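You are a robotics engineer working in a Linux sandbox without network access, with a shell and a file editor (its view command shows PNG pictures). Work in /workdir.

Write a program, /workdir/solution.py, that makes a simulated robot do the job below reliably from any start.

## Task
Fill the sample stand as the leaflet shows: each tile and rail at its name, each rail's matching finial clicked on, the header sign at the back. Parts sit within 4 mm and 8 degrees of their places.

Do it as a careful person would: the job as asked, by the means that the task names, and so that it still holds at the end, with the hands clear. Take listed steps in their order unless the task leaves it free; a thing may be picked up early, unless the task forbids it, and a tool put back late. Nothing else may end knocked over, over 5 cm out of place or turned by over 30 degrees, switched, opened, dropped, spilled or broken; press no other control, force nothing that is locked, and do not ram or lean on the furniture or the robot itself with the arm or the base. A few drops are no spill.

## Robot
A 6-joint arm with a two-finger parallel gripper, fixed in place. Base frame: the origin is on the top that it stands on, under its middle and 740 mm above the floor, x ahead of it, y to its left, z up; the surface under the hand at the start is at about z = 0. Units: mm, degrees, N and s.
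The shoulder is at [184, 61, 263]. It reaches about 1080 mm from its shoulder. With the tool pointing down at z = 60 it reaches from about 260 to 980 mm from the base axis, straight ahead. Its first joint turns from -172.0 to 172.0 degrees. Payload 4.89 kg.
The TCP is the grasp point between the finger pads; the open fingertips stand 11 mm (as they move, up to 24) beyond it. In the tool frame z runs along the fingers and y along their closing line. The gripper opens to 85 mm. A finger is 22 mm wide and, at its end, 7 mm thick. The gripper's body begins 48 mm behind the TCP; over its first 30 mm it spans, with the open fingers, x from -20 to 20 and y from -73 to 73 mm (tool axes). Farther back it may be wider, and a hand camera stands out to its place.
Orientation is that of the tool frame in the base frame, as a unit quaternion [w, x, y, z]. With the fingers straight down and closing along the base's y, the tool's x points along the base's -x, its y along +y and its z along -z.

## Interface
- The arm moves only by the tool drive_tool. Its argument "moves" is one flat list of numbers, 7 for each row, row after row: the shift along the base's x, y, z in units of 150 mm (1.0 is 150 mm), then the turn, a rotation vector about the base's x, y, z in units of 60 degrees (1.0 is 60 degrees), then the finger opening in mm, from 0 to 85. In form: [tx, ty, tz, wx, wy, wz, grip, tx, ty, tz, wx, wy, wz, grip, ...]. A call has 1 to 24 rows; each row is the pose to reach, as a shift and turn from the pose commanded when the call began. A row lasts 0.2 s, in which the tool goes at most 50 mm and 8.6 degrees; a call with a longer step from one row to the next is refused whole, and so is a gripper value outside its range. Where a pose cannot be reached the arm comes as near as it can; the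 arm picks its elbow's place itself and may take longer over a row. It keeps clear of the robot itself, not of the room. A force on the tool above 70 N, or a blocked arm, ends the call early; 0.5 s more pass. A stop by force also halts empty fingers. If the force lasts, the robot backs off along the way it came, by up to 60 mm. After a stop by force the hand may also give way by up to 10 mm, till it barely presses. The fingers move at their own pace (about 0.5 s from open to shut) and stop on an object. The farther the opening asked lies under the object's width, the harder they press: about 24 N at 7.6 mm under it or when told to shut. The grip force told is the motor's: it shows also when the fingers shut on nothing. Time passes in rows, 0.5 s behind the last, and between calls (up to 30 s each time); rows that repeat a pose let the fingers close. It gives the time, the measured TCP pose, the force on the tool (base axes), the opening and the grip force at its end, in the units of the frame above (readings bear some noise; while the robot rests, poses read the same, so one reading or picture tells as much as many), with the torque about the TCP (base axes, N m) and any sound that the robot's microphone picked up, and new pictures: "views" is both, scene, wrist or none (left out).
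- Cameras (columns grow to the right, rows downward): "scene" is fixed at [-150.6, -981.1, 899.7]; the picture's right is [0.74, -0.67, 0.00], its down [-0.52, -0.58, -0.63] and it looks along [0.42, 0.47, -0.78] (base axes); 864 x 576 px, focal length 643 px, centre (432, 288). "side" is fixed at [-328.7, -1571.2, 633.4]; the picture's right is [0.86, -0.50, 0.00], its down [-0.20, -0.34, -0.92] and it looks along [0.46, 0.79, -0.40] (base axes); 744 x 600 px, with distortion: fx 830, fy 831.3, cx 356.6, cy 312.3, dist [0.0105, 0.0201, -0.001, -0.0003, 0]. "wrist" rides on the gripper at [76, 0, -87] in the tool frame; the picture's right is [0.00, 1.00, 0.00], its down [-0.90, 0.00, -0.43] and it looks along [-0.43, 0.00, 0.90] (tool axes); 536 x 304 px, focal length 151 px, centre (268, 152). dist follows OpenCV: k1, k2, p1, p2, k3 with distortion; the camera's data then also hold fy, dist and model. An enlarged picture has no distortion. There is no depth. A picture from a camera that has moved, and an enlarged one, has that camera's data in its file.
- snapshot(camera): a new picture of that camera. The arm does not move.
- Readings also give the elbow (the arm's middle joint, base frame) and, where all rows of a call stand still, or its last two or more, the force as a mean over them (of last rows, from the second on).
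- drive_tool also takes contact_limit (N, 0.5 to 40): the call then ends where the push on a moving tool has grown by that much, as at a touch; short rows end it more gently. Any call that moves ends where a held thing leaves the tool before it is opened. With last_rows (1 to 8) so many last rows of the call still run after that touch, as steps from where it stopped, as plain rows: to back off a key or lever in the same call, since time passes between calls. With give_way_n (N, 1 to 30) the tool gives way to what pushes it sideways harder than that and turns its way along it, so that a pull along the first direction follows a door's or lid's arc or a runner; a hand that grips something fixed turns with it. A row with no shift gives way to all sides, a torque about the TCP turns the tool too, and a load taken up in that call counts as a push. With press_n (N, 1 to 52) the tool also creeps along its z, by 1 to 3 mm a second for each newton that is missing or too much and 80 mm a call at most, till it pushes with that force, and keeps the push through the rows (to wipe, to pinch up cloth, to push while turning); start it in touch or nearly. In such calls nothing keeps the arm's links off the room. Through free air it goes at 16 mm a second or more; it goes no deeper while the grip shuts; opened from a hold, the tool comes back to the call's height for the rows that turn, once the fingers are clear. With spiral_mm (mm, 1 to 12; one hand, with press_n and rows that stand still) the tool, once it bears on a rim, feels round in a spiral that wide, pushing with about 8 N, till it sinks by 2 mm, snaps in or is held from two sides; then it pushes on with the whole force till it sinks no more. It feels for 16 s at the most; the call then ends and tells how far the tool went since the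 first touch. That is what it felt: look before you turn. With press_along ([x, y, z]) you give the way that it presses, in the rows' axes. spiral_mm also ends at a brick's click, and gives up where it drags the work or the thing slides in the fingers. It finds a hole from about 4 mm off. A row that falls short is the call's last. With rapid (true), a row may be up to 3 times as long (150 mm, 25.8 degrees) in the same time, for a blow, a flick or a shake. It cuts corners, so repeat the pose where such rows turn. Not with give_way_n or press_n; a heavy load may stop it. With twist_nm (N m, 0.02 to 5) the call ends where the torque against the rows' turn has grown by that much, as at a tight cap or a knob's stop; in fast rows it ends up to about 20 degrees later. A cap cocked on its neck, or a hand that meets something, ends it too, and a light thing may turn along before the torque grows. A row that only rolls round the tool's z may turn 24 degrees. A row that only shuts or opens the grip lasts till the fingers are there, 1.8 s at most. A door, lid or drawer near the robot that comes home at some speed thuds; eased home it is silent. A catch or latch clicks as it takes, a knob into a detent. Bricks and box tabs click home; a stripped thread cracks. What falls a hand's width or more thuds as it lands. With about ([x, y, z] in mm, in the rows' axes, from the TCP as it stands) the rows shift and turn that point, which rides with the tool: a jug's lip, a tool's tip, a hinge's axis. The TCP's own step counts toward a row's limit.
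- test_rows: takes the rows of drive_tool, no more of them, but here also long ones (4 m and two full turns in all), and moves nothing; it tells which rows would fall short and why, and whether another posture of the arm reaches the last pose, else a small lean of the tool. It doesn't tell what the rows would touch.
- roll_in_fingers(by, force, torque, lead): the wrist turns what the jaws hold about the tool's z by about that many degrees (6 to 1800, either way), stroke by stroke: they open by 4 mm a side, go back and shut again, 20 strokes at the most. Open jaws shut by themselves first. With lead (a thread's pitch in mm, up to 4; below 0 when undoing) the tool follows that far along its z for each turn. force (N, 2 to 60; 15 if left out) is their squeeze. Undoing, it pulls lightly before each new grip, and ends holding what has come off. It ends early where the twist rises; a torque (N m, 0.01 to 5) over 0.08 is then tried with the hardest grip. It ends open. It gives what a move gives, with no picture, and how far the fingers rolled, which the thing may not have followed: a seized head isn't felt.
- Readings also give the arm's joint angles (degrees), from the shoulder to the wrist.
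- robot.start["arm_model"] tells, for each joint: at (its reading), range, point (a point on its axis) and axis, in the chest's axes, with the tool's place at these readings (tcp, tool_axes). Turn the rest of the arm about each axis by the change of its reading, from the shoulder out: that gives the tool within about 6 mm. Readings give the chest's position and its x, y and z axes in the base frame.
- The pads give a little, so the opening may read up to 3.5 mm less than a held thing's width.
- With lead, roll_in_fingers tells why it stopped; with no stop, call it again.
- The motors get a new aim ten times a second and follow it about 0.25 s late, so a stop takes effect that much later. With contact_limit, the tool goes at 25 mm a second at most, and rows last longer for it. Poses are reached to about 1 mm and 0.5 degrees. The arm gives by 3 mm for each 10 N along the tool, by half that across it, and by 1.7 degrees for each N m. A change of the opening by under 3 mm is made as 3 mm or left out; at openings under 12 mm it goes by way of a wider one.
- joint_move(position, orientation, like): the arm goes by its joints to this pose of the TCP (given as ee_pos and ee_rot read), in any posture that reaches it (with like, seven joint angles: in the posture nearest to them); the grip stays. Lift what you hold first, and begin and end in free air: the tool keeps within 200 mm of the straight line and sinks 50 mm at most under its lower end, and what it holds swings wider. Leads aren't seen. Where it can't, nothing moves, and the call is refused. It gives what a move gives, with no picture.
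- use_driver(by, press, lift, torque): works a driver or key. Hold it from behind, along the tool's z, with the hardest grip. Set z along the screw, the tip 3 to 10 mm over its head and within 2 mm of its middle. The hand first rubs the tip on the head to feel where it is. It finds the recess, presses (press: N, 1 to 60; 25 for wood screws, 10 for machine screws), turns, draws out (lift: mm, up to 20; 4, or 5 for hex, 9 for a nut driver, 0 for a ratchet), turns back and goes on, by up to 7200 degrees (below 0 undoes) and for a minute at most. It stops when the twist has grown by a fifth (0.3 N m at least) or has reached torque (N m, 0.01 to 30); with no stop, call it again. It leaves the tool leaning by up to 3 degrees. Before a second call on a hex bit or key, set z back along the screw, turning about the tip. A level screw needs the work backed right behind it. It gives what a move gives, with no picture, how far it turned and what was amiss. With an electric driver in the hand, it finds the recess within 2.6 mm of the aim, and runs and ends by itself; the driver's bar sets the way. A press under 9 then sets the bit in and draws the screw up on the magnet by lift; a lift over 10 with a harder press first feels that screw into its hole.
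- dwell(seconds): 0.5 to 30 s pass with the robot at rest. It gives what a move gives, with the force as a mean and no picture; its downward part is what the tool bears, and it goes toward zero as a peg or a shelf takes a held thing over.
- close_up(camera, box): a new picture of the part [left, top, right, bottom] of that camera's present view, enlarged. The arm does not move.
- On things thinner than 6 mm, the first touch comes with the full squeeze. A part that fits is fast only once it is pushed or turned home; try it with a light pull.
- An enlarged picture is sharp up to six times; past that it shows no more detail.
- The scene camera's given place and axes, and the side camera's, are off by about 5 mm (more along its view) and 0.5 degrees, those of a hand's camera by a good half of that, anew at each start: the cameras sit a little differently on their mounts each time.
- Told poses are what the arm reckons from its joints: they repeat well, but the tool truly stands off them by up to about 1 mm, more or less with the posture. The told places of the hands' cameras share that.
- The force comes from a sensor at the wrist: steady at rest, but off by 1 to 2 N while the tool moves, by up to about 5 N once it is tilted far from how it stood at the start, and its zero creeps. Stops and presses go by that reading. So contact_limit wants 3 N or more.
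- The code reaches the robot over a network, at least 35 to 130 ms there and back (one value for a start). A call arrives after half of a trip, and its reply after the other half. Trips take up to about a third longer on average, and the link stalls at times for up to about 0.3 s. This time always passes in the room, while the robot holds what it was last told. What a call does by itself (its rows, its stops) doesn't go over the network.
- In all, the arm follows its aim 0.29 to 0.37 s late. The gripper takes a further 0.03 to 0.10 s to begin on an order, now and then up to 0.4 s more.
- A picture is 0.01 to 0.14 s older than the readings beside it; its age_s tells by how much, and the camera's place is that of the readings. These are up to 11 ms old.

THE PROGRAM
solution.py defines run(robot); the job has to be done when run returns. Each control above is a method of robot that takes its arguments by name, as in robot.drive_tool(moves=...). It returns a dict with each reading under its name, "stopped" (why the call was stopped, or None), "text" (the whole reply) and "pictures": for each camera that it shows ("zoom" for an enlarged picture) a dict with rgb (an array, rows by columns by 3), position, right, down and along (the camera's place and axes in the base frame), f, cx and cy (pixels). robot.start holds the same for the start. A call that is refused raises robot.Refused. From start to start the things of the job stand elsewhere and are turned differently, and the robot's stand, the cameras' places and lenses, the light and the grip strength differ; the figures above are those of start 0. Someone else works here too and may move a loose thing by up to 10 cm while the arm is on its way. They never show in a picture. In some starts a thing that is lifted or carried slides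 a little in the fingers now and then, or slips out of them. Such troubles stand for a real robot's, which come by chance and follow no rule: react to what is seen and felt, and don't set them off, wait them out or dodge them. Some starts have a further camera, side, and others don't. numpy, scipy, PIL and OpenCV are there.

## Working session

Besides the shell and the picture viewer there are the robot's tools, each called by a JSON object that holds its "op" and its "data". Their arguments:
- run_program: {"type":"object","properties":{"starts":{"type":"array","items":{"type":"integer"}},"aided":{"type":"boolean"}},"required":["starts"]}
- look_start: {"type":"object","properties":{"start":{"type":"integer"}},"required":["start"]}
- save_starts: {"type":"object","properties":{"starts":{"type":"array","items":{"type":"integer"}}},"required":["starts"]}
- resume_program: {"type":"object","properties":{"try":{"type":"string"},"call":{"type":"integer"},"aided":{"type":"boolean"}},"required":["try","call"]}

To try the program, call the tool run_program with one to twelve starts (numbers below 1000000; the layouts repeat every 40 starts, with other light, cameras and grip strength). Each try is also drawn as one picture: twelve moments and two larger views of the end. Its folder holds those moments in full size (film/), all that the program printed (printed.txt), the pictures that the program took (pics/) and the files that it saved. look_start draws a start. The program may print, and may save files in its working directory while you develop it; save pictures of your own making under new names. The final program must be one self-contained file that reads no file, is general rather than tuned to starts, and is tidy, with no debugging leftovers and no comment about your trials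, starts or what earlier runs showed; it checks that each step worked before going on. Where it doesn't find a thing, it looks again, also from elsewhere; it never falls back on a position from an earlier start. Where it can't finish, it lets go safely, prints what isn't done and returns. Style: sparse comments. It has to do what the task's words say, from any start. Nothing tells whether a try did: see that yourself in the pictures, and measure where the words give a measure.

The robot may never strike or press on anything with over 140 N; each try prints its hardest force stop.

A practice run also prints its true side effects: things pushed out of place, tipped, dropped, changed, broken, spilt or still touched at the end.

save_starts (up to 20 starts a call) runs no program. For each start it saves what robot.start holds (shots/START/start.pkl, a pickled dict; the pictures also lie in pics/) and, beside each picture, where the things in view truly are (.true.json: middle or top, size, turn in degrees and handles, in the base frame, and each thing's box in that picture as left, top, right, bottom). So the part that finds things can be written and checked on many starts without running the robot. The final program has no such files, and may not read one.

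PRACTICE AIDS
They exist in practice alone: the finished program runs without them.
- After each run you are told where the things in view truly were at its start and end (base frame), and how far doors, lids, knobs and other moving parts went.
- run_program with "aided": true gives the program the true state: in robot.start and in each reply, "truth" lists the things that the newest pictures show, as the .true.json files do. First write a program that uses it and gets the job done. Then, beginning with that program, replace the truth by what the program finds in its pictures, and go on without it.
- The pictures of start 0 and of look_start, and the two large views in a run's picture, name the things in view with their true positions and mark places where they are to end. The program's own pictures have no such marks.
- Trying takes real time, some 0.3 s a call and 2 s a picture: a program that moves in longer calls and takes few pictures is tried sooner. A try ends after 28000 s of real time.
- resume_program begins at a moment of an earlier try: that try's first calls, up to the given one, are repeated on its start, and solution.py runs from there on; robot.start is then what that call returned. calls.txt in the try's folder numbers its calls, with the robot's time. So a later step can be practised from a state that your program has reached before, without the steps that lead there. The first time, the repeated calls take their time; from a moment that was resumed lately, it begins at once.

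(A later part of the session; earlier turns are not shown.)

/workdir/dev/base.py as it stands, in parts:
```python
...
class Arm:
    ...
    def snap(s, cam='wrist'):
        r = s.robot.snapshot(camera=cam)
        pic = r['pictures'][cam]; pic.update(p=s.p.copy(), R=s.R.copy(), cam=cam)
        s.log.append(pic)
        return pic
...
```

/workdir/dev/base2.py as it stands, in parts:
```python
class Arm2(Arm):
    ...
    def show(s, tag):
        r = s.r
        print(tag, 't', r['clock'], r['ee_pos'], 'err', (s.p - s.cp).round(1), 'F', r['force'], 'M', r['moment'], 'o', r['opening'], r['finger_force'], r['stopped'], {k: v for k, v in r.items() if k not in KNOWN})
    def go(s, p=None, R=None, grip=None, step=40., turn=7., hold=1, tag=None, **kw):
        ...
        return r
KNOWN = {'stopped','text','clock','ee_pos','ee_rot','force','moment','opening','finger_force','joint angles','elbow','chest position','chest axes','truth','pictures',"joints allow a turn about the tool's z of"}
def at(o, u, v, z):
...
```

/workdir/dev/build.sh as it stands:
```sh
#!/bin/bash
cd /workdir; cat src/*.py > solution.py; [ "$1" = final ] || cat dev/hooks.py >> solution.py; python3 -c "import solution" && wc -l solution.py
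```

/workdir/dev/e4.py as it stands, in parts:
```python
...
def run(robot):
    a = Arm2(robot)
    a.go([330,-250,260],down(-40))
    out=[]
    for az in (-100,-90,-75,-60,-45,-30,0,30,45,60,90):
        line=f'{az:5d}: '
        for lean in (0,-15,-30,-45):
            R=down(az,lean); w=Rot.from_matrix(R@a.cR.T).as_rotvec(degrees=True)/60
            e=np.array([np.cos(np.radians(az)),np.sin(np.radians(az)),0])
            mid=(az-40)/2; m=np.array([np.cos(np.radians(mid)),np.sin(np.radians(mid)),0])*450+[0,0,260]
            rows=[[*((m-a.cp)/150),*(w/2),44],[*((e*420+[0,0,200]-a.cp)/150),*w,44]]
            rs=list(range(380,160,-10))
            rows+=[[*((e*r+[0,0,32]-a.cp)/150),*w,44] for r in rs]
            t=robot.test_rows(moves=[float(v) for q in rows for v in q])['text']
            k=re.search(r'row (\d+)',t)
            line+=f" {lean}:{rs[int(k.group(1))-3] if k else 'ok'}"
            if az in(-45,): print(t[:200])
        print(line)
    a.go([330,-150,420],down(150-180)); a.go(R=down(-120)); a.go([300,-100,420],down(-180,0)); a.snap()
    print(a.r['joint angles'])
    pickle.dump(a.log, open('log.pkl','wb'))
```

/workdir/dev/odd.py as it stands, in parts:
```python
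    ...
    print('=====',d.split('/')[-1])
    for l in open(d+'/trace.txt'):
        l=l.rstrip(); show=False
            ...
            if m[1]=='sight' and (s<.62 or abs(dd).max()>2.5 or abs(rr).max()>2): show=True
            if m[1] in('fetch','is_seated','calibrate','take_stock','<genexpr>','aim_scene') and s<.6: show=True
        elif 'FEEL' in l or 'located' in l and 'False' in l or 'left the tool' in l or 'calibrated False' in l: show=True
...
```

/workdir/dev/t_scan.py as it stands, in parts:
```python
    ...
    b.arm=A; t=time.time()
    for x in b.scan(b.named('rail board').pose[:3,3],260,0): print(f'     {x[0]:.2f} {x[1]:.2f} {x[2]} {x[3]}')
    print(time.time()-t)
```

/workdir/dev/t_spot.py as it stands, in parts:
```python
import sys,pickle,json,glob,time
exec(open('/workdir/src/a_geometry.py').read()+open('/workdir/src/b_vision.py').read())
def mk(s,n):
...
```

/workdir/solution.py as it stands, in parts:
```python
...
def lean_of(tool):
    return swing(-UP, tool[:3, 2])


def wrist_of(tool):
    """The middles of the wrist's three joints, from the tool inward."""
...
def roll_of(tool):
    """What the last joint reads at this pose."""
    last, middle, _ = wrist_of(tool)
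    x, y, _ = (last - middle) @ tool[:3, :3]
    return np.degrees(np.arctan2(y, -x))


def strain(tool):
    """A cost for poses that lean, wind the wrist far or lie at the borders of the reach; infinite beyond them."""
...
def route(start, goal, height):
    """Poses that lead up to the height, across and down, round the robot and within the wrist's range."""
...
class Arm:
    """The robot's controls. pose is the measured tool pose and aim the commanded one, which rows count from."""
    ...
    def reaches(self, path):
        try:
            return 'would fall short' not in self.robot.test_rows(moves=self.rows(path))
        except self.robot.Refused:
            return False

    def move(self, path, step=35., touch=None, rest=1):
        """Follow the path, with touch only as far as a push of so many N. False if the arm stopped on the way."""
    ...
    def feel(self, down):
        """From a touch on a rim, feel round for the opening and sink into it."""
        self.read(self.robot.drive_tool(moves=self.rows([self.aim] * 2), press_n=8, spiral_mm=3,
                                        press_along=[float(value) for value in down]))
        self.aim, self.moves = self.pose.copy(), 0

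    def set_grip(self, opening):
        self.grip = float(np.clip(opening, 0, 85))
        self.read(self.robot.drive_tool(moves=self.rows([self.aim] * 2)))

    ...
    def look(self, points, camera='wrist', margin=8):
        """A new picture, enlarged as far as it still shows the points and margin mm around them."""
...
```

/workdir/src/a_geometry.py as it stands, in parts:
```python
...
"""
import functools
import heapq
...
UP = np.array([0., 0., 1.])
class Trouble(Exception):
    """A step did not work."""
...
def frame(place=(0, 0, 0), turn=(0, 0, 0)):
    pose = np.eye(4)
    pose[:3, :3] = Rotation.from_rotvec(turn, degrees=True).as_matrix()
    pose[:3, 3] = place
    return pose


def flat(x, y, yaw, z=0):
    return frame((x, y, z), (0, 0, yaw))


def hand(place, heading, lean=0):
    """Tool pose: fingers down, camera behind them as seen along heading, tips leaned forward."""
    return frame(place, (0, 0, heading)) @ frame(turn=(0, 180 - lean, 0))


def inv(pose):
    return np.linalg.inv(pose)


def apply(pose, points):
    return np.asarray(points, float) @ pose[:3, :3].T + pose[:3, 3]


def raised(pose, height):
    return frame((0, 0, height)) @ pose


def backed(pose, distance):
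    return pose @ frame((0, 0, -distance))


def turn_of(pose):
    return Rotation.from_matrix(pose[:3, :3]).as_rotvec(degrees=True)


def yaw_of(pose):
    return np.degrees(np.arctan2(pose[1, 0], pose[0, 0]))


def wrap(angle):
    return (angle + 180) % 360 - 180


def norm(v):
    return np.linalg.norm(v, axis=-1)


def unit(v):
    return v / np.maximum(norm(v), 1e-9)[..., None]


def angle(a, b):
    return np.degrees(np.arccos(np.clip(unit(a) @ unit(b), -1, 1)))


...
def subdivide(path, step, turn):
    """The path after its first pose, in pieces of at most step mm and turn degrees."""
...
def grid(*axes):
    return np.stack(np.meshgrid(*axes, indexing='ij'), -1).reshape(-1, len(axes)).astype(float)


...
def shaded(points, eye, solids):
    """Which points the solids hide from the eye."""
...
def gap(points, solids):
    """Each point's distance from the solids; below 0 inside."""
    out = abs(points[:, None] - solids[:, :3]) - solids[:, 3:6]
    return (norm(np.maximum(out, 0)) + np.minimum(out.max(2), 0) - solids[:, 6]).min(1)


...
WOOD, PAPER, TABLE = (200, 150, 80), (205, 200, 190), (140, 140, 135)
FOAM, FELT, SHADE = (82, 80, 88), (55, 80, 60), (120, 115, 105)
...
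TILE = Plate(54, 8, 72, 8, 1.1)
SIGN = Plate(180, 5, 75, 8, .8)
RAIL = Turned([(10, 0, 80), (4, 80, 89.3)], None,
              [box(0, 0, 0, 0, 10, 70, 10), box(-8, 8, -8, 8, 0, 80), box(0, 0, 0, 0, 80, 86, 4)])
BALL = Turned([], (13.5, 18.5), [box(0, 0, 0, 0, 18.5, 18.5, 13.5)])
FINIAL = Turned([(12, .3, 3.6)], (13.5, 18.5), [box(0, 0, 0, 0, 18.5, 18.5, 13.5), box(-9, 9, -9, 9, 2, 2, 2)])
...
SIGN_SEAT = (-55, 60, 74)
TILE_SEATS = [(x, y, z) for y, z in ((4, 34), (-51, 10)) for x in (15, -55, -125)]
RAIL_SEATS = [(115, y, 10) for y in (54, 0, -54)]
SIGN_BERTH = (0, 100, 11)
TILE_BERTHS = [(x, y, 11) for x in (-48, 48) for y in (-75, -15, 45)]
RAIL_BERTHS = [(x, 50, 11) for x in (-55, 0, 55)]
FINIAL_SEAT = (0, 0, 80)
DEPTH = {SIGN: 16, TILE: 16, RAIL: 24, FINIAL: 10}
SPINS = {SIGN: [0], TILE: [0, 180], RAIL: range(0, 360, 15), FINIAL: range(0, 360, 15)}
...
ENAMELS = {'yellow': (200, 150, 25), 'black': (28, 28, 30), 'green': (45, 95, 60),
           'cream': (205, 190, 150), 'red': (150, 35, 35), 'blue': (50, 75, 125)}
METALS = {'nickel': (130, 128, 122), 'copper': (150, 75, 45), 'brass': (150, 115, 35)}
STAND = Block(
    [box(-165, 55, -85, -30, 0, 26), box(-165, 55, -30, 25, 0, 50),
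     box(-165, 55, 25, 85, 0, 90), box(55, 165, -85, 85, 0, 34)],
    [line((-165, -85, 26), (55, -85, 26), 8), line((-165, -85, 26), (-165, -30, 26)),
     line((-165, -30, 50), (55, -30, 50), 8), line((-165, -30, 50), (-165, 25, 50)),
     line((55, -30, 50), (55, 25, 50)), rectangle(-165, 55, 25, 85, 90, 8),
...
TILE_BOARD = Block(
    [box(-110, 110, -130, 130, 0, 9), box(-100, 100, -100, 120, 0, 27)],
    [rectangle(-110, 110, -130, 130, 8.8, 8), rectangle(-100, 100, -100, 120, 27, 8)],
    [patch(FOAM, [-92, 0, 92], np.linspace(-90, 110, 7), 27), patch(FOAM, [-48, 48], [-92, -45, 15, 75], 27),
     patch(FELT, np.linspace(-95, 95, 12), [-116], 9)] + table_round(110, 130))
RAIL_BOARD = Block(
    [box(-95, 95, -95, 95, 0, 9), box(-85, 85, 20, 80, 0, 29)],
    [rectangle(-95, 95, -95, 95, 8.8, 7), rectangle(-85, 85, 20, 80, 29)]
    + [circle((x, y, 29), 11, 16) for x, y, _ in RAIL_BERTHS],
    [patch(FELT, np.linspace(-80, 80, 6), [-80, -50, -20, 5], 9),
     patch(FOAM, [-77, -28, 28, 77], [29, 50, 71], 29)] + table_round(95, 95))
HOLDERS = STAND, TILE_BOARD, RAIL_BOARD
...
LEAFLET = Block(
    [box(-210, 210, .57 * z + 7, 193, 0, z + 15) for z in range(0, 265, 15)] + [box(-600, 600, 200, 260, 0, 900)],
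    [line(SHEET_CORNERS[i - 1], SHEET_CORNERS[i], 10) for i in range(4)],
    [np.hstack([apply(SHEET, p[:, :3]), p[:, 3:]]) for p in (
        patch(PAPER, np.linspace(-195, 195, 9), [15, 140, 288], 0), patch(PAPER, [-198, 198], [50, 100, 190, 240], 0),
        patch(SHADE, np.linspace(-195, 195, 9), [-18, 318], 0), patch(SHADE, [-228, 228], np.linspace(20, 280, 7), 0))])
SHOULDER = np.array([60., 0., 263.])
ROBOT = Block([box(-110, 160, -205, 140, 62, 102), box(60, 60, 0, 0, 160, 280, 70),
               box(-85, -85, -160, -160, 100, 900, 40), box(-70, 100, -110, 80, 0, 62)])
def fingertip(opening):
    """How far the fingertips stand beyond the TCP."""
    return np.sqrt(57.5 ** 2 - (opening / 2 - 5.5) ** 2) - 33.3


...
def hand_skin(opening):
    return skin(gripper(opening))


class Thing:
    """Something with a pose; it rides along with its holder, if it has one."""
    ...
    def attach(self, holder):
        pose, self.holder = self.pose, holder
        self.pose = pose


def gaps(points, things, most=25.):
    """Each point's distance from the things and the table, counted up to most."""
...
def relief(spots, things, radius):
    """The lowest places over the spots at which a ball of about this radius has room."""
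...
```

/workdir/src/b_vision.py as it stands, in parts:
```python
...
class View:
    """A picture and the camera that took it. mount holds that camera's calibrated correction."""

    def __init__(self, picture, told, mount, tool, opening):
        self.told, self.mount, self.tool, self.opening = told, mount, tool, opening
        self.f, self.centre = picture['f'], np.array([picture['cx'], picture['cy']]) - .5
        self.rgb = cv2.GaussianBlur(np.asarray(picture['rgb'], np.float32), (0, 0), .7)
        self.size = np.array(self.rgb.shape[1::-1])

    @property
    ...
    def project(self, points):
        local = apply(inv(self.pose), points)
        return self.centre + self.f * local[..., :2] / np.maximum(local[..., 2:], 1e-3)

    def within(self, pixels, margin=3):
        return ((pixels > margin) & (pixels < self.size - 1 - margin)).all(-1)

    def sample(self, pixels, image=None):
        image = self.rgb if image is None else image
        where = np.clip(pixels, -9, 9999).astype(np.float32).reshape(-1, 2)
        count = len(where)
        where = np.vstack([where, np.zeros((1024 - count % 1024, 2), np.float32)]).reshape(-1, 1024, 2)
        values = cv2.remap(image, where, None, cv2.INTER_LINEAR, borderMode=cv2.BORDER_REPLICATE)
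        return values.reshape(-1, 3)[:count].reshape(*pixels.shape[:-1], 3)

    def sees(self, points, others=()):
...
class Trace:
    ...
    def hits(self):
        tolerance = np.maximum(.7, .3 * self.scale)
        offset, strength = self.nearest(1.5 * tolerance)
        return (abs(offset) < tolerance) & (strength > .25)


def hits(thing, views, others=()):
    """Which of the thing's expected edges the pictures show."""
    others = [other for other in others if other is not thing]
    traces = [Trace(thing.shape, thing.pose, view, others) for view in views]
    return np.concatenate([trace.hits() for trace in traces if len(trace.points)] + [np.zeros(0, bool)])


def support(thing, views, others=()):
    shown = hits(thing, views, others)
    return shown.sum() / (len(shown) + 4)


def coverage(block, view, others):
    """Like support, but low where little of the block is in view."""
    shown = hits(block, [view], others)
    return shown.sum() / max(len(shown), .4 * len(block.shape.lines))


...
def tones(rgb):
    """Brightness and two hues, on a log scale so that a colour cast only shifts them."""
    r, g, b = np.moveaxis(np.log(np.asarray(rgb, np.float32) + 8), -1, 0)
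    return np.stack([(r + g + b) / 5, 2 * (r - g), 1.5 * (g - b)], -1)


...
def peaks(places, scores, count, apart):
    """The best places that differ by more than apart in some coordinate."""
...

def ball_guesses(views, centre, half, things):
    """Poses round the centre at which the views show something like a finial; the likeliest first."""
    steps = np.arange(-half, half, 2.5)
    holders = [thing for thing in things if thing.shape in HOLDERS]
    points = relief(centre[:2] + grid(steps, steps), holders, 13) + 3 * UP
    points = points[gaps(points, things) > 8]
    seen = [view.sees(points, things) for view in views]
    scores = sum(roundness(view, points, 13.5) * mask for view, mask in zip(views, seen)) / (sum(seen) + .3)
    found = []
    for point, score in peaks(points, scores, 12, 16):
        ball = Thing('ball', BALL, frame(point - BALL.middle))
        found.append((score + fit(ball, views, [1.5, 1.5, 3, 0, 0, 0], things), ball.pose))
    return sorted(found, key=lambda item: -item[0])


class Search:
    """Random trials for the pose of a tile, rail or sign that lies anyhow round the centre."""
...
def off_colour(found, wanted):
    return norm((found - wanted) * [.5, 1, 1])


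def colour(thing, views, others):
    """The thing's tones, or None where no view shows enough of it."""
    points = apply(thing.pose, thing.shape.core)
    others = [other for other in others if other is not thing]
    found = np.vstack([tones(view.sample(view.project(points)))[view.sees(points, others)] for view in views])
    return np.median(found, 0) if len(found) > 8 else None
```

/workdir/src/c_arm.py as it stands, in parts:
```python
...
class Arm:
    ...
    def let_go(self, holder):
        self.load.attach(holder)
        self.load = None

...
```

```bash
cd /workdir; cat > src/d_bench.py <<'E'


# ---------------------------------------------------------------- finding things

def cheapest(options, refine):
    """Goes through (cost, value) options, the cheapest first. refine(value) gives (more cost, new value) or None."""
    queue = [(cost, index, False, value) for index, (cost, value) in enumerate(options) if cost < np.inf]
    heapq.heapify(queue)
    while queue:
        cost, index, refined, value = heapq.heappop(queue)
        if refined:
            yield cost, value
        elif better := refine(value):
            heapq.heappush(queue, (cost + better[0], index, True, better[1]))


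def square(centre, half):
    return centre + grid([-half, half], [-half, half], [0])


def ring(centre, radius, heading, count):
    turns = sorted(wrap(np.arange(count) * 360 / count), key=abs)
    return [apply(flat(*centre[:2], heading + turn), (radius, 0, 0)) for turn in turns]


class Bench:
    """What stands where, how to find it, and how to get about between it."""

    def __init__(self, robot):
        self.arm = Arm(robot)
        self.things, self.parts = [Thing('robot', ROBOT, np.eye(4))], []
        self.stand = Thing('stand', STAND)
        self.tile_board, self.rail_board = Thing('tile board', TILE_BOARD), Thing('rail board', RAIL_BOARD)
        self.floor = 250  # how high the things may be that have not been found
        self.white = np.zeros(3)

    @property
    def ahead(self):
        """The heading of someone who faces the stand."""
        return yaw_of(self.stand.pose) + 90

    def swept(self, poses, opening, loaded):
        points, load = hand_skin(round(opening)), self.arm.load
        if load and loaded:
            points = np.vstack([points, apply(load.local, load.shape.hull)])
        return np.vstack([apply(pose, points) for pose in poses])

    def room(self, poses, opening, without=None):
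        """The clearance of the wrist, the hand and its load at these poses."""
        others = [thing for thing in self.things if thing not in (without, self.arm.load)]
        wrists = np.vstack([wrist_of(pose) for pose in poses])
        return min(gaps(self.swept(poses, opening, without is None), others).min(),
                   gaps(wrists, [thing for thing in others if thing.shape is not ROBOT], 90).min() - 62)

    def way_to(self, goal, opening, then=()):
        """The lowest clear path to the goal that the arm can follow, and go on from; None if there is none."""
        start, narrow = self.arm.aim, min(opening, self.arm.opening)
        if self.room([goal], opening) < 1 or not self.arm.reaches(route(start, goal, 200) + list(then)):
            return None
        ends = min(self.room([start, goal], narrow), 8)
        for height in (0, 110, 140, 170, 200, 240, 290, 350):
            path = route(start, goal, height)
            across = path[:1] + subdivide(path[:-1], 25, 12)
            legs = subdivide([start, path[0]], 25, 12) + subdivide(path[-2:], 25, 12)
            if (self.swept(across, narrow, True)[:, 2].min() > self.floor and self.room(across, narrow) > 18
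                    and self.room(legs, narrow) > ends - 2):
                return path if self.arm.reaches(path) else None
        return None

    def follow(self, path, opening=None):
        """Move along the path. Empty fingers narrow to the opening at its start, or widen at its end."""
        arm = self.arm
        opening = arm.grip if opening is None or arm.load else opening
        arm.grip = min(arm.grip, opening)
        if not arm.move(path, step=28 if arm.load else 42):
            raise Trouble(f'the arm stopped on its way: {arm.stopped}')
        if opening > arm.grip:
            arm.set_grip(opening)

    def overlook(self, point, distance, heading, slope=15):
        """Bring the hand camera to look down on the point, about along the heading and slope degrees off plumb."""
        options = []
        for turn, lean, further, steeper in itertools.product(
                range(-180, 180, 20), (0, -15, -30, 15, 30), (0, 60, 130), (0, 15, -15)):
            pose = hand((0, 0, 0), heading + turn, lean)
            tilt = np.radians(np.clip(slope + steeper, 0, 42))
            sight = pose[:3, :3] @ (-np.sin(tilt), 0, np.cos(tilt))
            pose[:3, 3] = point - (distance + further) * sight - (pose @ self.arm.lens)[:3, 3]
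            if pose[2, 3] > self.floor + 20:
                options.append((strain(pose) + abs(turn) / 2 + further / 3 + abs(steeper), pose))

        def hidden(pose):
            eye = (pose @ self.arm.lens)[:3, 3]
            points = np.array([point + 45 * unit(eye - point)])
            return 150 * any(shaded(apply(inv(thing.pose), points), apply(inv(thing.pose), eye), thing.shape.solids)[0]
                             for thing in self.things if thing is not self.arm.load), pose

        opening = self.arm.opening if self.arm.load else 85
        for _, goal in itertools.islice(cheapest(options, hidden), 80):
            if path := self.way_to(goal, opening):
                return self.follow(path, opening)
        raise Trouble('no clear way leads there')

    def confirm(self, block, views, centre, radius):
        """Whether the views show the block near the centre; if so it joins the things."""
        others = [thing for thing in self.things if thing is not block]
        near = [thing for thing in others if isinstance(thing.shape, Block) or thing.holder is block]
        taken = [thing for thing in others if isinstance(thing.shape, Block) and thing.shape is not LEAFLET]
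        turns = (0, 180) if block.shape in (TILE_BOARD, RAIL_BOARD) else (0,)
        trials = []
        for pose, turn, view in itertools.product(spot(block.shape, views, centre, radius, 4, taken), turns, views):
            block.pose = pose @ flat(0, 0, turn)
            fit(block, [view], [8, 8, 1, .3, .3, 3], near, jumps=2)
            trials.append((coverage(block, view, near), view.mount.name, block.pose))
        for _, camera, block.pose in sorted(trials, key=lambda trial: -trial[0])[:4]:
            view = self.arm.look(block.corners, camera, 25)
            fit(block, [view], [3, 3, 1, .3, .3, 1.5], others, jumps=2)
            if coverage(block, view, others) > .6:
                block.pose = flat(*block.pose[:2, 3], yaw_of(block.pose))
                self.things = others + [block]
                return True
        return False

    def locate(self, blocks, places, radius):
        """Search for the blocks from above each place in turn. Gives those that were not found."""
        for centre, heading in places:
            with contextlib.suppress(Trouble):
                self.overlook(centre, 430, heading)
            views = [self.arm.look(square(centre, radius + 150), camera) for camera in self.arm.cameras]
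            blocks = [block for block in blocks if not self.confirm(block, views, centre, radius)]
            if not blocks:
                break
        return blocks

    def relocate(self, block):
        pose = block.pose
        if self.locate([block], [(pose[:3, 3], self.ahead + turn) for turn in (0, 180, 90, 270)], 180):
            block.pose = pose
            raise Trouble(f'the {block.name} is not to be found')

    def review(self, block, turn=0):
        """A close picture of the stand or a board, to which its pose is fitted. If it has moved, it is searched for."""
        for again in (0, 180, 45):
            self.overlook(apply(block.pose, (0, 0, 40)), 280, yaw_of(block.pose) + 90 + turn + again, 22)
            view = self.arm.look(np.vstack([block.corners, block.corners + 60 * UP]))
            if fit(block, [view], [4, 4, .6, .15, .15, 1.5], self.things, jumps=2) > .6:
                return view
            self.relocate(block)
        raise Trouble(f'the {block.name} is not to be seen well')

    def find_stand(self):
        views = [self.arm.view(picture, name) for name, picture in self.arm.cameras.items()]
        guesses = [(pose[:3, 3], yaw_of(pose) + 90) for pose in spot(STAND, views, SHOULDER, 1000, 3, self.things)]
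        sweep = [(apply(flat(*SHOULDER[:2], turn), (550, 0, 0)), turn) for turn in (0, -40, 40, -80, 80)]
        if self.locate([self.stand], guesses, 120) and self.locate([self.stand], sweep, 350):
            raise Trouble('the stand is not to be found')
        self.aim_scene()

    def aim_scene(self):
        """Calibrate the scene camera on the stand."""
        view = self.arm.look(self.stand.corners, 'scene', 60)
        view.mount.pose, former = np.eye(4), view.mount.pose
        if fit(self.stand, [view], np.zeros(6), self.things, mount_spread=[5, 5, 8, .5, .5, .5], jumps=2) < .5:
            view.mount.pose = former

    def calibrate(self):
        """Look at the stand from all sides, and fit both cameras' mounts to it."""
        stand, views = self.stand, []
        for turn, distance in ((0, 300), (90, 240), (-90, 240), (180, 300)):
            self.overlook(apply(stand.pose, (0, 0, 45)), distance, self.ahead + turn)
            views.append(self.arm.look(stand.corners))
            if fit(stand, views[-1:], [4, 4, 3, .5, .5, 1], self.things, jumps=2) < .55:
                return False
        stand.pose = flat(*stand.pose[:2, 3], yaw_of(stand.pose))
        views[0].mount.pose = np.eye(4)
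        fit(stand, views, [3, 3, .7, .12, .12, 1], self.things, mount_spread=[3, 3, 3, .35, .35, .35], jumps=2)
        if min(support(stand, [view], self.things) for view in views) < .72:
            return False
        self.aim_scene()
        paper = apply(stand.pose, STAND.patches[(STAND.patches[:, 3:] == PAPER).all(1), :3])
        seen = np.vstack([tones(view.sample(view.project(paper)))[view.sees(paper)] for view in views])
        self.white = np.median(seen[seen[:, 0] >= np.median(seen[:, 0])], 0) - tones(PAPER)
        return True

    def take_stock(self, board, shape, berths, palette, kind):
        """The parts in the board's berths, in the order of the palette, by which they are told apart."""
        parts = [Thing(kind, shape, frame(berth), board) for berth in berths]
        self.things += parts
        for turn in (0, 180, -45, 45):
            views = [self.review(board, turn)]
            if all(fit(part, views, [.7, .7, .3, .7, .7, .3], self.things) > .4 for part in parts):
                break
        else:
            raise Trouble(f'the {board.name} does not hold all its parts')
        for part, berth in zip(parts, berths):
            part.tone, part.berth = colour(part, views, self.things), (board, berth)
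        found, wanted = np.array([part.tone for part in parts]), tones(list(palette.values()))
        costs = norm((wanted - wanted.mean(0))[:, None] - (found - found.mean(0))) ** 2
        parts = [parts[index] for index in linear_sum_assignment(costs)[1]]
        for part, name in zip(parts, palette):
            part.name = f'{name} {kind}'
        return parts

    def survey(self):
        """Find the stand, the boards and the leaflet, and list the parts in the order of the leaflet's steps."""
        self.find_stand()
        centre, boards = self.stand.pose[:3, 3], [self.tile_board, self.rail_board]
        places = [(centre, self.ahead + turn) for turn in (0, 180)]
        places += [(place, self.ahead + 180) for place in ring(centre, 250, self.ahead - 90, 4)]
        for block in self.locate(boards + [Thing('leaflet', LEAFLET)], places, 520):
            if block in boards:
                raise Trouble(f'the {block.name} is not to be found')
        self.floor = 105
        for _ in range(4):
            if self.calibrate():
                break
            self.relocate(self.stand)
        else:
            raise Trouble('the cameras do not agree on the stand')
        sign = self.take_stock(self.tile_board, SIGN, [SIGN_BERTH], {'header': SHADE}, 'sign')
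        tiles = self.take_stock(self.tile_board, TILE, TILE_BERTHS, ENAMELS, 'tile')
        rails = self.take_stock(self.rail_board, RAIL, RAIL_BERTHS, METALS, 'rail')
        self.parts = sign + tiles + rails
        for part, seat in zip(self.parts, [SIGN_SEAT] + TILE_SEATS + RAIL_SEATS):
            part.seat = self.stand, seat
        for rail, (metal, rgb) in zip(rails, METALS.items()):
            finial = Thing(f'{metal} finial', FINIAL)
            finial.tone, finial.seat = tones(rgb) + self.white, (rail, FINIAL_SEAT)
            self.parts.append(finial)
        self.floor = 45

    def identify(self, trial, views):
        """Which part of the trial's shape has the colour that the views show there."""
        tone = colour(trial, views, [thing for thing in self.things if thing.name != trial.name])
        return min((part for part in self.parts if part.shape is trial.shape), key=lambda p: off_colour(tone, p.tone))

    def scan(self, part, centre, half):
        """Look down on the centre from three sides. Gives poses at which the part may lie, the likeliest first."""
        views = []
        for turn in (0, 120, -120):
            self.overlook(centre, 200 + half, self.ahead + turn, 20)
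            views.append(self.arm.look(square(centre, .8 * half)))
        if part.shape is FINIAL:
            guesses = ball_guesses(views, centre, half, self.things)
        else:
            guesses = Search(part, views, centre, half, self.things).guesses()
        poses = []
        for merit, pose in guesses:
            trial = Thing('trial', part.shape, pose)
            likely = self.identify(trial, views)
            if likely is part and merit > .7 and all(norm(trial.middle - other) > 15 for other, _ in poses):
                poses.append((trial.middle, pose))
            elif merit > 1 and likely.local is None:
                self.place(likely, pose)
        return [pose for _, pose in poses[:3]]

    def postures(self, part):
        """Poses that look much like the part's present one, each with its doubt."""
        pose, middle = part.pose, part.shape.middle
        if part.shape is not FINIAL:
            return [(pose @ frame(middle, (0, turn, 0)) @ frame(-middle), [1.5, 1.5, 1.5, 2, 2, 2]) for turn in (0, 180)]
        foot = relief(part.middle[None], [thing for thing in self.things if thing.shape in HOLDERS], 2)[0] - 2 * UP
        return [(frame(foot), [3, 3, .7, .1, .1, 0])] + [
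            (frame(part.middle, apply(flat(0, 0, turn), (tilt, 0, 0))) @ frame(-middle), [1, 1, 1, 10, 10, 0])
            for tilt in (30, 58, 86, 114) for turn in range(0, 360, 30)]

    def examine(self, part):
        """Look closely at a loose part from two sides, and fit its pose. False if it is not there."""
        shape, views = part.shape, []
        others = [thing for thing in self.things if thing is not part]
        trial = Thing(part.name, BALL if shape is FINIAL else shape, part.pose)
        heading = yaw_of(self.arm.aim) + 180
        for turn in (0, -90 if roll_of(self.arm.aim) < 0 else 90):
            self.overlook(trial.middle, 145 + .7 * max(shape.width, shape.height), heading + turn, 30)
            views.append(self.arm.look(trial.corners, margin=20))
            if fit(trial, views, [3, 3, 3] + 3 * [0 if shape is FINIAL else 3], others, jumps=2) < .35:
                return False
        part.pose, ranked = trial.pose, []
        for part.pose, doubt in self.postures(part):
            fit(part, views, doubt, others)
            shown, loose = hits(part, views, others), abs(gaps(part.hull, others).min())
            ranked.append((shown.sum() - 1.1 * (~shown).sum() - 4 * np.clip(loose - 1.5, 0, 6), part.pose))
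        part.pose = max(ranked, key=lambda item: item[0])[1]
        return support(part, views, others) > .55 and self.identify(part, views) is part

    def place(self, part, pose, holder=None):
        part.holder, part.local = holder, pose
        self.things = [thing for thing in self.things if thing is not part] + [part]
        self.floor = 45

    def lose(self, part):
        if part in self.things:
            part.attach(None)
            self.things.remove(part)
        self.floor = 160

    def find(self, part):
        """Search for a loose part, from where it was last seen outward. False if it is nowhere to be seen."""
        if part in self.things and self.examine(part):
            return True
        centre = (self.rail_board if part.local is None else part).middle * [1, 1, 0]
        places = [(centre, 150)] * (part.local is not None) + [(centre, 260)]
        places += [(place, 240) for place in ring(centre, 330, self.ahead + 180, 6) + [centre]
                   if 150 < norm((place - SHOULDER)[:2]) < 1000]
        for place, half in places:
            with contextlib.suppress(Trouble):
                self.lose(part)
                for pose in self.scan(part, place, half):
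                    self.place(part, pose)
                    if self.examine(part):
                        return True
        self.lose(part)
        part.local = frame(centre)
        return False
E
cat > src/e_job.py <<'E'


# ---------------------------------------------------------------- handling

PAD = grid(np.arange(-10.5, 11), [0], -np.arange(.5, 30))


def pinches(shape):
    """Where a part can be held: a frame whose y is the closing line, the width there, and the bearing surface.

    That is given as its extent sideways, up and down, and the least area that the pads have to cover.
    """
    for side in (0, 90, 180, 270):
        across, up = (shape.height, shape.width) if side % 180 else (shape.width, shape.height)
        base = frame(shape.middle, (0, side, 0))
        for spin in range(0, 360, 15):
            if isinstance(shape, Plate) and spin % 180 == 0:
                yield base @ flat(0, 0, spin, up / 2 - 11), shape.thickness, (25, 11, 40, 200)
            elif isinstance(shape, Plate) and spin % 90 == 0 and across < 78:
                yield base @ flat(0, 0, spin, 12), across, (shape.thickness / 2, 15, 40, 15)
            elif shape is RAIL and side % 180 == 0:
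                yield base @ flat(0, 0, spin, 26), shape.width, (2, 14, 40, 50)
                yield base @ flat(0, 0, spin, 10), shape.width, (2, 30, 40, 50)
            elif shape is FINIAL and side % 180 == 0:
                yield base @ flat(0, 0, spin), shape.width, (3, 3, 3, 32)


def levelled(part):
    """The part's pose; a round one is spun about its axis until its y lies level."""
    pose = part.pose
    if isinstance(part.shape, Plate) or pose[2, 2] > .99:
        return pose
    return pose @ flat(0, 0, np.degrees(np.arctan2(-pose[2, 1], -pose[2, 0])))


def crowding(room, value):
    """The value with a cost for passing close by something; None where there is no room."""
    return None if room < -2 else (5 * max(0, 6 - room) + 100 * (room < .8), value)


def sockets_at(part, home, turns):
    """Stand-ins for the part, each sitting in the socket with another turn."""
    holder, place = home
    sockets = []
    for turn in turns:
        local = turn @ frame(-part.shape.middle)
        lowest = apply(local, part.shape.hull)[:, 2].min()
        sockets.append(Thing(part.name, part.shape, frame(place - round(lowest * 2) / 2 * UP) @ local, holder))
    return sockets


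def seats(part):
    holder, place = part.seat
    return [Thing(part.name, part.shape, frame(place, spin * UP), holder) for spin in SPINS[part.shape]]


def berths(part):
    """Sockets in the part's board, where it can be put down for a better grip; the sign also fits on end."""
    if not part.berth:
        return []
    (board, place), shape = part.berth, part.shape
    poses = [frame(place, spin * UP) for spin in {*SPINS[shape], 180}]
    if shape is SIGN:
        poses += [pose @ frame(shape.width / 2 * UP, (0, side, 0)) @ frame(-shape.middle)
                  for pose in poses for side in (90, -90)]
    return [Thing(part.name, shape, pose, board) for pose in poses]


def base_of(socket):
    return socket.holder.holder or socket.holder


def up_of(socket):
    return socket.holder.pose[:3, 2]


def height_over(socket, part):
    return (part.middle - socket.middle) @ up_of(socket)


def mouth_of(socket):
    """The middle of the socket's opening."""
    bottom = ((socket.hull - socket.middle) @ up_of(socket)).min()
    return socket.middle + (bottom + DEPTH[socket.shape]) * up_of(socket)


def tool_over(socket, held, height):
    return frame(height * up_of(socket)) @ socket.pose @ inv(held)


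class Job(Bench):
    def __init__(self, robot):
        super().__init__(robot)
        self.clicked = set()

    def is_home(self, part):
        return part.holder is part.seat[0] and (part.shape is not FINIAL or part in self.clicked)

    def placings(self, part, held, width, sockets):
        """The sockets in which the hand has room to put the part, the best first."""
        options = [(strain(tool_over(socket, held, 0)) + 20 * (part.shape is TILE and socket.local[0, 0] < 0), socket)
                   for socket in sockets]

        def refine(socket):
            tool = tool_over(socket, held, 0)
            poses = [tool, tool_over(socket, held, DEPTH[part.shape] + 20), backed(tool, 30)]
            return crowding(self.room(poses, max(width + 7, 15), part), socket)

        return (socket for _, socket in cheapest(options, refine))

    def grasps(self, part, sockets):
        """Ways to take the part for these sockets: its pose in the hand, the width and the opening; the best first."""
        part.pose = pose = levelled(part)
        ups = np.array([socket.pose[2, :3] for socket in sockets]).reshape(-1, 3)
        options = []
        for (pinch, width, surface), slant in itertools.product(pinches(part.shape), range(-90, 91, 15)):
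            grip = pinch @ hand((0, 0, 0), 0, slant)
            tool, lean = pose @ grip, min((angle(-up, grip[:3, 2]) for up in ups[::3]), default=0)
            lever = norm((tool[:3, 3] - part.middle)[:2])
            if lean < 62 and tool[2, 2] < -.45:
                cost = strain(tool) + lean + 60 * abs(tool[2, 1]) + lever / 2 + (60 if len(ups) else -30) * (width > 30)
                options.append((cost - pinch[2, 3] / 2, (pinch, slant, width, surface)))

        def refine(option):
            pinch, slant, width, (across, above, below, least) = option
            choices = []
            for bite, shift in itertools.product((10, 6, 3, 1.5, 0, -3, -5, -7, -8.5), (0, 4, -4, 7, -7)):
                tip = hand((0, 0, 0), 0, slant) @ frame((shift, 0, bite))
                x, _, z = apply(tip, PAD).T
                if ((abs(x) < across) & (z < above) & (z > -below)).sum() >= least:
                    held = inv(backed(pinch @ tip, fingertip(width)))
                    choices += [(6 * (10 - bite) + 5 * abs(shift) - spare / 7, (held, width, min(width + spare, 85)))
                                for spare in (14, 7)]
            return next(cheapest(choices, fits), None)

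        def fits(grasp):
            held, width, opening = grasp
            tool = pose @ inv(held)
            room = self.room([tool], width, part)
            return crowding(room if room < -2 else
                            min(room, self.room([tool, backed(tool, 20), backed(tool, 40)], opening)), grasp)

        return (grasp for _, grasp in cheapest(options, refine))

    def plan(self, part):
        """The sockets to take the part to (none: the bare table), the grasp for that, and the way to it."""
        arm, aims = self.arm, [seats(part)]
        if part.holder is None:
            aims += [sockets for sockets in [berths(part)] if sockets] + [[]]
        elif part.local[2, 2] < .5:
            aims.append([socket for socket in berths(part) if socket.local[2, 2] > .5])
        for sockets in aims:
            for held, width, opening in itertools.islice(self.grasps(part, sockets), 60):
                tool = part.pose @ inv(held)
                ends = (tool_over(socket, held, 0) for socket in self.placings(part, held, width, sockets))
                if not sockets or any(arm.reaches(route(arm.aim, end, 200)) for end in itertools.islice(ends, 4)):
                    if path := self.way_to(backed(tool, 40), opening, [tool]):
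                        return sockets, (held, width, opening), path
        raise Trouble('there is no way to take it')

    def fetch(self, part, grasp, path):
        arm, (held, width, opening) = self.arm, grasp
        self.follow(path, opening)
        views = [arm.look(part.corners)]
        if part.holder:
            shown = fit(part, views, [.6, 1, .3, .7, .3, .4], self.things)
        else:
            shown = fit(part, views, [1.5, 1.5, .3, .2, .2, 1], self.things, frame(part.middle))
        if shown < .5:
            raise Trouble('it is not where it was')
        tool = part.pose @ inv(held)
        if not arm.move([backed(tool, 25), tool], touch=6) and norm((arm.pose - tool)[:3, 3]) < 3.5:
            arm.move([backed(arm.aim, fingertip(width) - fingertip(opening))])
        if not arm.stopped:
            arm.set_grip(0)
        if arm.grip or not -3.6 < arm.opening - width < 2:
            arm.set_grip(opening)
            arm.move([backed(arm.aim, 45)])
            raise Trouble('the fingers did not get hold of it')
        arm.load, part.holder, part.local = part, arm, held
        self.follow([raised(arm.aim, DEPTH[part.shape] + 20)])

    def sight(self, part, socket):
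        """Measure the held part and the socket in the same pictures. False where either is not to be seen."""
        arm, base = self.arm, base_of(socket)
        points = np.vstack([part.corners, square(mouth_of(socket), 30)])
        views = [arm.look(points), arm.look(points, 'scene', 30)]
        former = base.pose, views[1].mount.pose, part.local
        if fit(base, views[:1], [1, 1, .4, .1, .1, .3], self.things) < .5:
            base.pose = former[0]
            return False
        if fit(base, views[1:], np.zeros(6), self.things, mount_spread=[1, 1, 1, .1, .1, .1]) < .55:
            views.pop().mount.pose = former[1]
        if socket.holder is not base:
            fit(socket.holder, views, [.2, .2, .2, .7, .7, 0], self.things, socket.holder.pose @ frame((0, 0, 12)))
        axes = arm.pose @ frame((0, 0, fingertip(arm.opening) - 8))
        trials = []
        for spread, jumps in (([1.5, .4, 2, .5, 2, .5], 1), ([5, .4, 7, 1, 8, 1], 2)):
            part.local = former[2]
            trials.append((fit(part, views, spread, self.things, axes, jumps=jumps) - .05 * len(trials), part.local))
            if trials[0][0] > .75:
                break
        shown, part.local = max(trials, key=lambda trial: trial[0])
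        return shown > .45

    def approach(self, part, sockets):
        """Bring the held part over the best of the sockets, and give that."""
        for socket in itertools.islice(self.placings(part, part.local, self.arm.opening, sockets), 20):
            over, home = (tool_over(socket, part.local, height) for height in (DEPTH[part.shape] + 22, 0))
            if path := self.way_to(over, self.arm.opening, [home]):
                self.follow(path)
                return socket
        raise Trouble('there is no way to its place')

    def insert(self, part, sockets):
        arm, depth = self.arm, DEPTH[part.shape]

        def tool_at(height):
            return tool_over(socket, part.local, height)

        def on_rim():
            return depth - 6 < height_over(socket, part) < depth + 2

        for _ in range(7):
            socket = self.approach(part, sockets)
            if not self.sight(part, socket):
                self.review(base_of(socket))
                continue
            change = inv(arm.pose) @ tool_at(depth + 22)
            if norm(change[:3, 3]) > 4 or norm(turn_of(change)) > 3:
                continue
            snaps = arm.snaps
            arm.move([tool_at(depth + 8), tool_at(-5)], touch=5)
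            if on_rim():
                arm.move([tool_at(-5)], touch=9)
            if on_rim():
                arm.feel(-up_of(socket))
            if height_over(socket, part) < depth - 6 and (part.shape is not FINIAL or self.click(socket, snaps)):
                self.release(socket.holder)
                if not self.sits(part, socket, [arm.look(part.corners)]):
                    raise Trouble('it does not sit in its socket')
                return
            self.follow([tool_at(depth + 22)])
        raise Trouble('it does not go in')

    def click(self, socket, snaps):
        """Press the held finial down until it is heard to snap."""
        arm, start = self.arm, self.arm.aim
        for push in range(7, 24, 3):
            if arm.snaps > snaps or norm(arm.force) > 36:
                break
            arm.move([frame(-push * up_of(socket)) @ start], step=3)
        if arm.snaps > snaps:
            self.clicked.add(arm.load)
        arm.move([start])
        return arm.snaps > snaps

    def release(self, holder):
        self.arm.let_go(holder)
        self.arm.set_grip(max(self.arm.opening + 7, 15))
        self.follow([backed(self.arm.aim, 40)])

    def sits(self, part, socket, views):
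        """Whether the views show the part in the socket; if so, that is its place from now on."""
        trial = Thing(part.name, part.shape, socket.local, socket.holder)
        spread = [.5, .5, 1.5, 1.5, 1.5, .4 * isinstance(part.shape, Plate)]
        axes = frame(mouth_of(socket), turn_of(socket.holder.pose))
        shown = fit(trial, views, spread, [thing for thing in self.things if thing is not part], axes)
        if shown < .5 or abs(height_over(socket, trial)) > 3:
            return False
        self.place(part, trial.local, trial.holder)
        return True

    def bare_spots(self):
        """Places on the table with nothing on or near them, each with a cost."""
        centre = self.stand.middle * [1, 1, 0]
        view = self.arm.look(square(centre, 450), 'scene')
        beside = apply(self.stand.pose, STAND.patches[(STAND.patches[:, 3:] == TABLE).all(1), :3])
        beside = beside[view.sees(beside + UP, self.things)]
        table = np.median(tones(view.sample(view.project(beside))), 0) if len(beside) else tones(TABLE)
        spots = centre + grid(np.arange(-400, 401, 40), np.arange(-400, 401, 40), [0])
        pixels = view.project(spots[:, None] + grid(np.arange(-100, 101, 10), np.arange(-100, 101, 10), [0]))
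        odd = np.minimum(off_colour(tones(view.sample(pixels)), table).max(1) + ~view.within(pixels).all(1), 1)
        others = [thing for thing in self.things if thing is not self.arm.load]
        crowded = 140 - np.min([gap(apply(inv(thing.pose), spots), thing.shape.solids) for thing in others], 0)
        off_reach = np.maximum(abs(norm((spots - SHOULDER)[:, :2]) - 600) - 110, 0)
        costs = 300 * odd + 2 * np.maximum(crowded, 0) + off_reach + norm(spots - centre) / 10
        return [(cost, spot) for spot, cost in peaks(spots, -costs / 1000, 4, 70)]

    def lay_down(self, part):
        """Put the held part on the bare table, as flat as the hand allows."""
        arm, options = self.arm, []
        others = [thing for thing in self.things if thing is not part]
        for (merit, spot), heading, lean in itertools.product(self.bare_spots(), range(0, 360, 30), range(-45, 46, 15)):
            tool = hand(spot, heading, lean)
            tool = raised(tool, 1 - self.swept([tool], arm.opening, True)[:, 2].min())
            pose = tool @ part.local
            middle = apply(pose, part.shape.middle)
            next_hand = middle + 130 * unit(pose[:3, 2] * [1, 1, 0]) + 70 * UP
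            cost = strain(tool) / 2 + 4 * middle[2] - gaps(next_hand[None], others, 70)[0]
            options.append((cost - 1000 * merit, tool))
        for _, tool in itertools.islice(cheapest(options, lambda tool: (0, tool)), 40):
            if path := self.way_to(raised(tool, 30), arm.opening, [tool]):
                self.follow(path)
                arm.move([raised(tool, -3)], touch=4)
                return self.release(None)
        raise Trouble('there is nowhere to put it down')

    def transfer(self, part):
        """Move the part once: to its seat, or where no grasp allows that, to its berth or the bare table."""
        sockets, grasp, path = self.plan(part)
        try:
            self.fetch(part, grasp, path)
            if sockets:
                self.insert(part, sockets)
        finally:
            if self.arm.load:
                self.lay_down(part)

    def recheck(self, part):
        """After a mishap, see where the holders stand and whether the part sits in one of them."""
        self.lose(part)
        for sockets in (seats(part), berths(part)):
            if sockets and part.local is not None:
                socket = min(sockets, key=lambda socket: norm(turn_of(inv(socket.pose) @ part.pose)))
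                if self.sits(part, socket, [self.review(base_of(socket))]):
                    return

    def mount(self, part):
        for _ in range(7):
            if self.is_home(part):
                return
            try:
                if part.holder is None and not self.find(part):
                    return print(f'{part.name}: it is not to be found')
                self.transfer(part)
            except Trouble as trouble:
                print(f'{part.name}: {trouble}')
                if self.arm.load:
                    raise
                self.recheck(part)

    def inspect(self):
        """Check from two sides that all that was mounted still sits in its seat."""
        views = [self.review(self.stand, turn) for turn in (45, -20)]
        for part in filter(self.is_home, self.parts):
            socket = min(seats(part), key=lambda socket: norm(turn_of(inv(socket.local) @ part.local)))
            if not self.sits(part, socket, views):
                self.recheck(part)

    def do(self):
        self.survey()
        for _ in range(3):
            for part in self.parts:
                if part.shape is not FINIAL or self.is_home(part.seat[0]):
                    self.mount(part)
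            self.inspect()
            if all(map(self.is_home, self.parts)):
                return

    def stand_clear(self):
        """Set down whatever is still held, right where it is, and lift the hand away."""
        arm = self.arm
        if arm.load:
            arm.move([raised(arm.aim, 15 - arm.aim[2, 3])], touch=4)
            self.release(None)
        if arm.aim[2, 3] < 200:
            arm.move([raised(arm.aim, 200 - arm.aim[2, 3])])


def run(robot):
    job = Job(robot)
    for step in (job.do, job.stand_clear):
        try:
            step()
        except (Trouble, robot.Refused) as trouble:
            print(trouble)
    left = [part.name for part in job.parts if not job.is_home(part)] if job.parts else ['all parts']
    print('Not in place: ' + ', '.join(left) if left else 'The stand is filled.')
E
python3 - <<'E'
def sub(s, old, new):
    assert s.count(old) == 1, (s.count(old), old)
    return s.replace(old, new)
s=open('/workdir/src/e_job.py').read()
a=s.index('def sockets_at'); b=s.index('def seats')
s=s[:a]+s[b:]
open('/workdir/src/e_job.py','w').write(s)
s=open('/workdir/src/a_geometry.py').read()
s=sub(s,'import functools','import contextlib\nimport functools')
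open('/workdir/src/a_geometry.py','w').write(s)
s=open('/workdir/src/b_vision.py').read()
s=sub(s,'''    """The thing's tones, or None where no view shows enough of it."""
    points = apply(thing.pose, thing.shape.core)
    others = [other for other in others if other is not thing]
    found = np.vstack([tones(view.sample(view.project(points)))[view.sees(points, others)] for view in views])
    return np.median(found, 0) if len(found) > 8 else None''','''    """The tones that the views show inside the thing's outline."""
    points = apply(thing.pose, thing.shape.core)
    others = [other for other in others if other is not thing]
    found = np.vstack([tones(view.sample(view.project(points))) for view in views])
    seen = np.concatenate([view.sees(points, others) for view in views])
    return np.median(found[seen] if seen.sum() > 4 else found, 0)''')
open('/workdir/src/b_vision.py','w').write(s)
E
cat > dev/hooks.py <<'E'


# ======== development hooks
import pickle, time, traceback, sys
np.set_printoptions(precision=2, suppress=True, linewidth=170)
LOG, T0 = [], time.time()
STATE = {}
def _desc(p): return f'{p[:3,3]} yaw {yaw_of(p):.1f} up {np.degrees(np.arcsin(np.clip(p[:2,2],-1,1)))} {p[2,2]:.2f}'
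def say(*a): print(f"[{STATE.get('clock',0):.0f}]", *a)
def _shape(s): return [k for k, x in globals().items() if x is s][0]
def _truth(name):
    words = name.split()
    for t in STATE.get('truth') or []:
        if all(w in t['name'] for w in words): return f"TRUE {t['centre']} yaw {t['yaw']} tilt {t['tilt']}"
_fit = fit
def fit(thing, views, spread, others=(), axes=None, mount_spread=None, jumps=1):
    before, mb = thing.pose, views[0].mount.pose
    s = _fit(thing, views, spread, others, axes, mount_spread, jumps)
    caller = sys._getframe(1).f_code.co_name
    if not (caller == 'examine' and jumps == 1) and not (caller == 'confirm' and spread[0] == 8) and caller not in ('ball_guesses', 'guesses'):
        d = inv(before) @ thing.pose
        m = f' mount {views[0].mount.pose[:3,3]} {turn_of(views[0].mount.pose)}' if mount_spread is not None else ''
        say(f' fit {caller} {thing.name} v{[v.index for v in views]} {s:.2f} d{d[:3,3]} {turn_of(d)}{m}')
        for v in views:
            LOG[v.index]['fits'].append((thing.name, _shape(thing.shape), thing.pose, v.mount.pose))
    return s
_view = Arm.view
def view(self, picture, camera):
    v = _view(self, picture, camera); v.index = len(LOG)
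    job = STATE.get('job')
    LOG.append(dict(picture={k: picture[k] for k in ('f', 'cx', 'cy')}, jpg=cv2.imencode('.png', np.asarray(picture['rgb']))[1], told=v.told, mount=v.mount.pose, tool=v.tool, opening=v.opening, camera=camera, fits=[], who=sys._getframe(2).f_code.co_name,
        things=[(t.name, _shape(t.shape), t.pose) for t in job.things] if job else [], clock=STATE.get('clock'), truth=STATE.get('truth')))
    return v
Arm.view = view
_read = Arm.read
def read(self, reply):
    _read(self, reply); STATE['clock'] = reply.get('clock', 0); STATE['text'] = ' | '.join(l for l in reply.get('text','').splitlines() if l.split(':')[0] not in ('clock','ee_pos','ee_rot','force','moment','opening','finger_force','joint angles','elbow','chest position','chest axes'))[:400]; STATE['truth'] = reply.get('truth') or STATE.get('truth'); STATE['q'] = reply.get('joint angles')
    if self.stopped: say('  stop:', self.stopped[:60], self.pose[:3, 3], 'F', self.force, 'o', self.opening)
    if reply.get('heard'): say('  HEARD', reply['heard'], 'F', self.force)
Arm.read = read
def _wrap(cls, name, show=None):
    f = getattr(cls, name)
    def g(self, *a, **k):
        r = f(self, *a, **k)
        if show: show(self, r, *a, **k)
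        return r
    setattr(cls, name, g)
_wrap(Bench, 'confirm', lambda s, r, b, *a: say('located', b.name, r, _desc(b.pose)))
_wrap(Arm, 'feel', lambda s, r, d: say('FEEL', s.pose[:3, 3], s.force, STATE['text'][STATE['text'].find('the tool went'):][:70]))
_wrap(Bench, 'calibrate', lambda s, r: say('calibrated', r, _desc(s.stand.pose), 'white', s.white))
_wrap(Bench, 'take_stock', lambda s, r, *a: say('named', [f'{p.name} {p.local[:2, 3].round()} {p.tone - s.white}' for p in r]))
def _scan(s, r, part, centre, half):
    LOG[-1]['scan'] = (part.name, _shape(part.shape), part.tone, centre, half)
    say('scan', part.name, len(LOG) - 1, centre, half, _truth(part.name), *[f'\n     {m:.2f} {apply(p, part.shape.middle)} {p[:3,2]}' for m, p in STATE['guesses'][:5]], '\n     kept', len(r))
_wrap(Bench, 'scan', _scan)
_wrap(Search, 'guesses', lambda s, r: STATE.update(guesses=r))
_ball = ball_guesses
def ball_guesses(*a):
    STATE['guesses'] = _ball(*a); return STATE['guesses']
def _exam(s, r, p):
    for e in LOG[-2:]:
        if e['who'] == 'examine': e['fits'].append((p.name, _shape(p.shape), p.pose, e['mount']))
    say('examine', p.name, r, len(LOG) - 1, p.middle, p.pose[:3, 2], _truth(p.name))
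_wrap(Bench, 'examine', _exam)
def _plan(s, r, p):
    tool = p.pose @ inv(r[1][0])
    say('plan', p.name, 'to', r[0][0].holder.name if r[0] else 'table', 'width', r[1][1:], 'tcp in part', inv(r[1][0])[:3, 3], inv(r[1][0])[:3, 2], 'lean', lean_of(tool), 'roll', round(roll_of(tool)), 'room', round(s.room([tool], r[1][1], p), 1))
_wrap(Job, 'plan', _plan)
_wrap(Job, 'fetch', lambda s, r, p, *a: say('fetched', p.name, 'o', s.arm.opening))
_wrap(Job, 'sight', lambda s, r, p, k: say('sight', p.name, r, 'over seat', _desc(inv(k.pose) @ p.pose), 'lean', lean_of(s.arm.aim), 'roll', round(roll_of(s.arm.aim))))
_wrap(Job, 'sits', lambda s, r, p, k, v: say('sits', p.name, k.holder.name, r, _desc(inv(k.pose) @ p.pose) if r else '', _truth(p.name)))
_wrap(Job, 'lay_down', lambda s, r, p: say('laid down', p.name, p.middle, p.pose[:3, 2]))
_init = Job.__init__
def init(self, robot):
    _init(self, robot); STATE['job'] = self
Job.__init__ = init
_run = run
def run(robot):
    import io, contextlib
    out = io.StringIO()
    with contextlib.redirect_stdout(out):
        try:
            _run(robot)
        except Exception:
            print(traceback.format_exc())
        say('END real', round(time.time() - T0), 'cpu', round(time.process_time()))
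    open('trace.txt', 'w').write(out.getvalue())
    pickle.dump(LOG, open('log.pkl', 'wb'))
    print('\n'.join(l[:160] for l in out.getvalue().splitlines() if not l.startswith(('[', '     ')) or 'END' in l))
E
dev/build.sh; python3 -m pyflakes solution.py 2>&1 | head
```

```text
1667 solution.py
python3.13: No module named pyflakes
```

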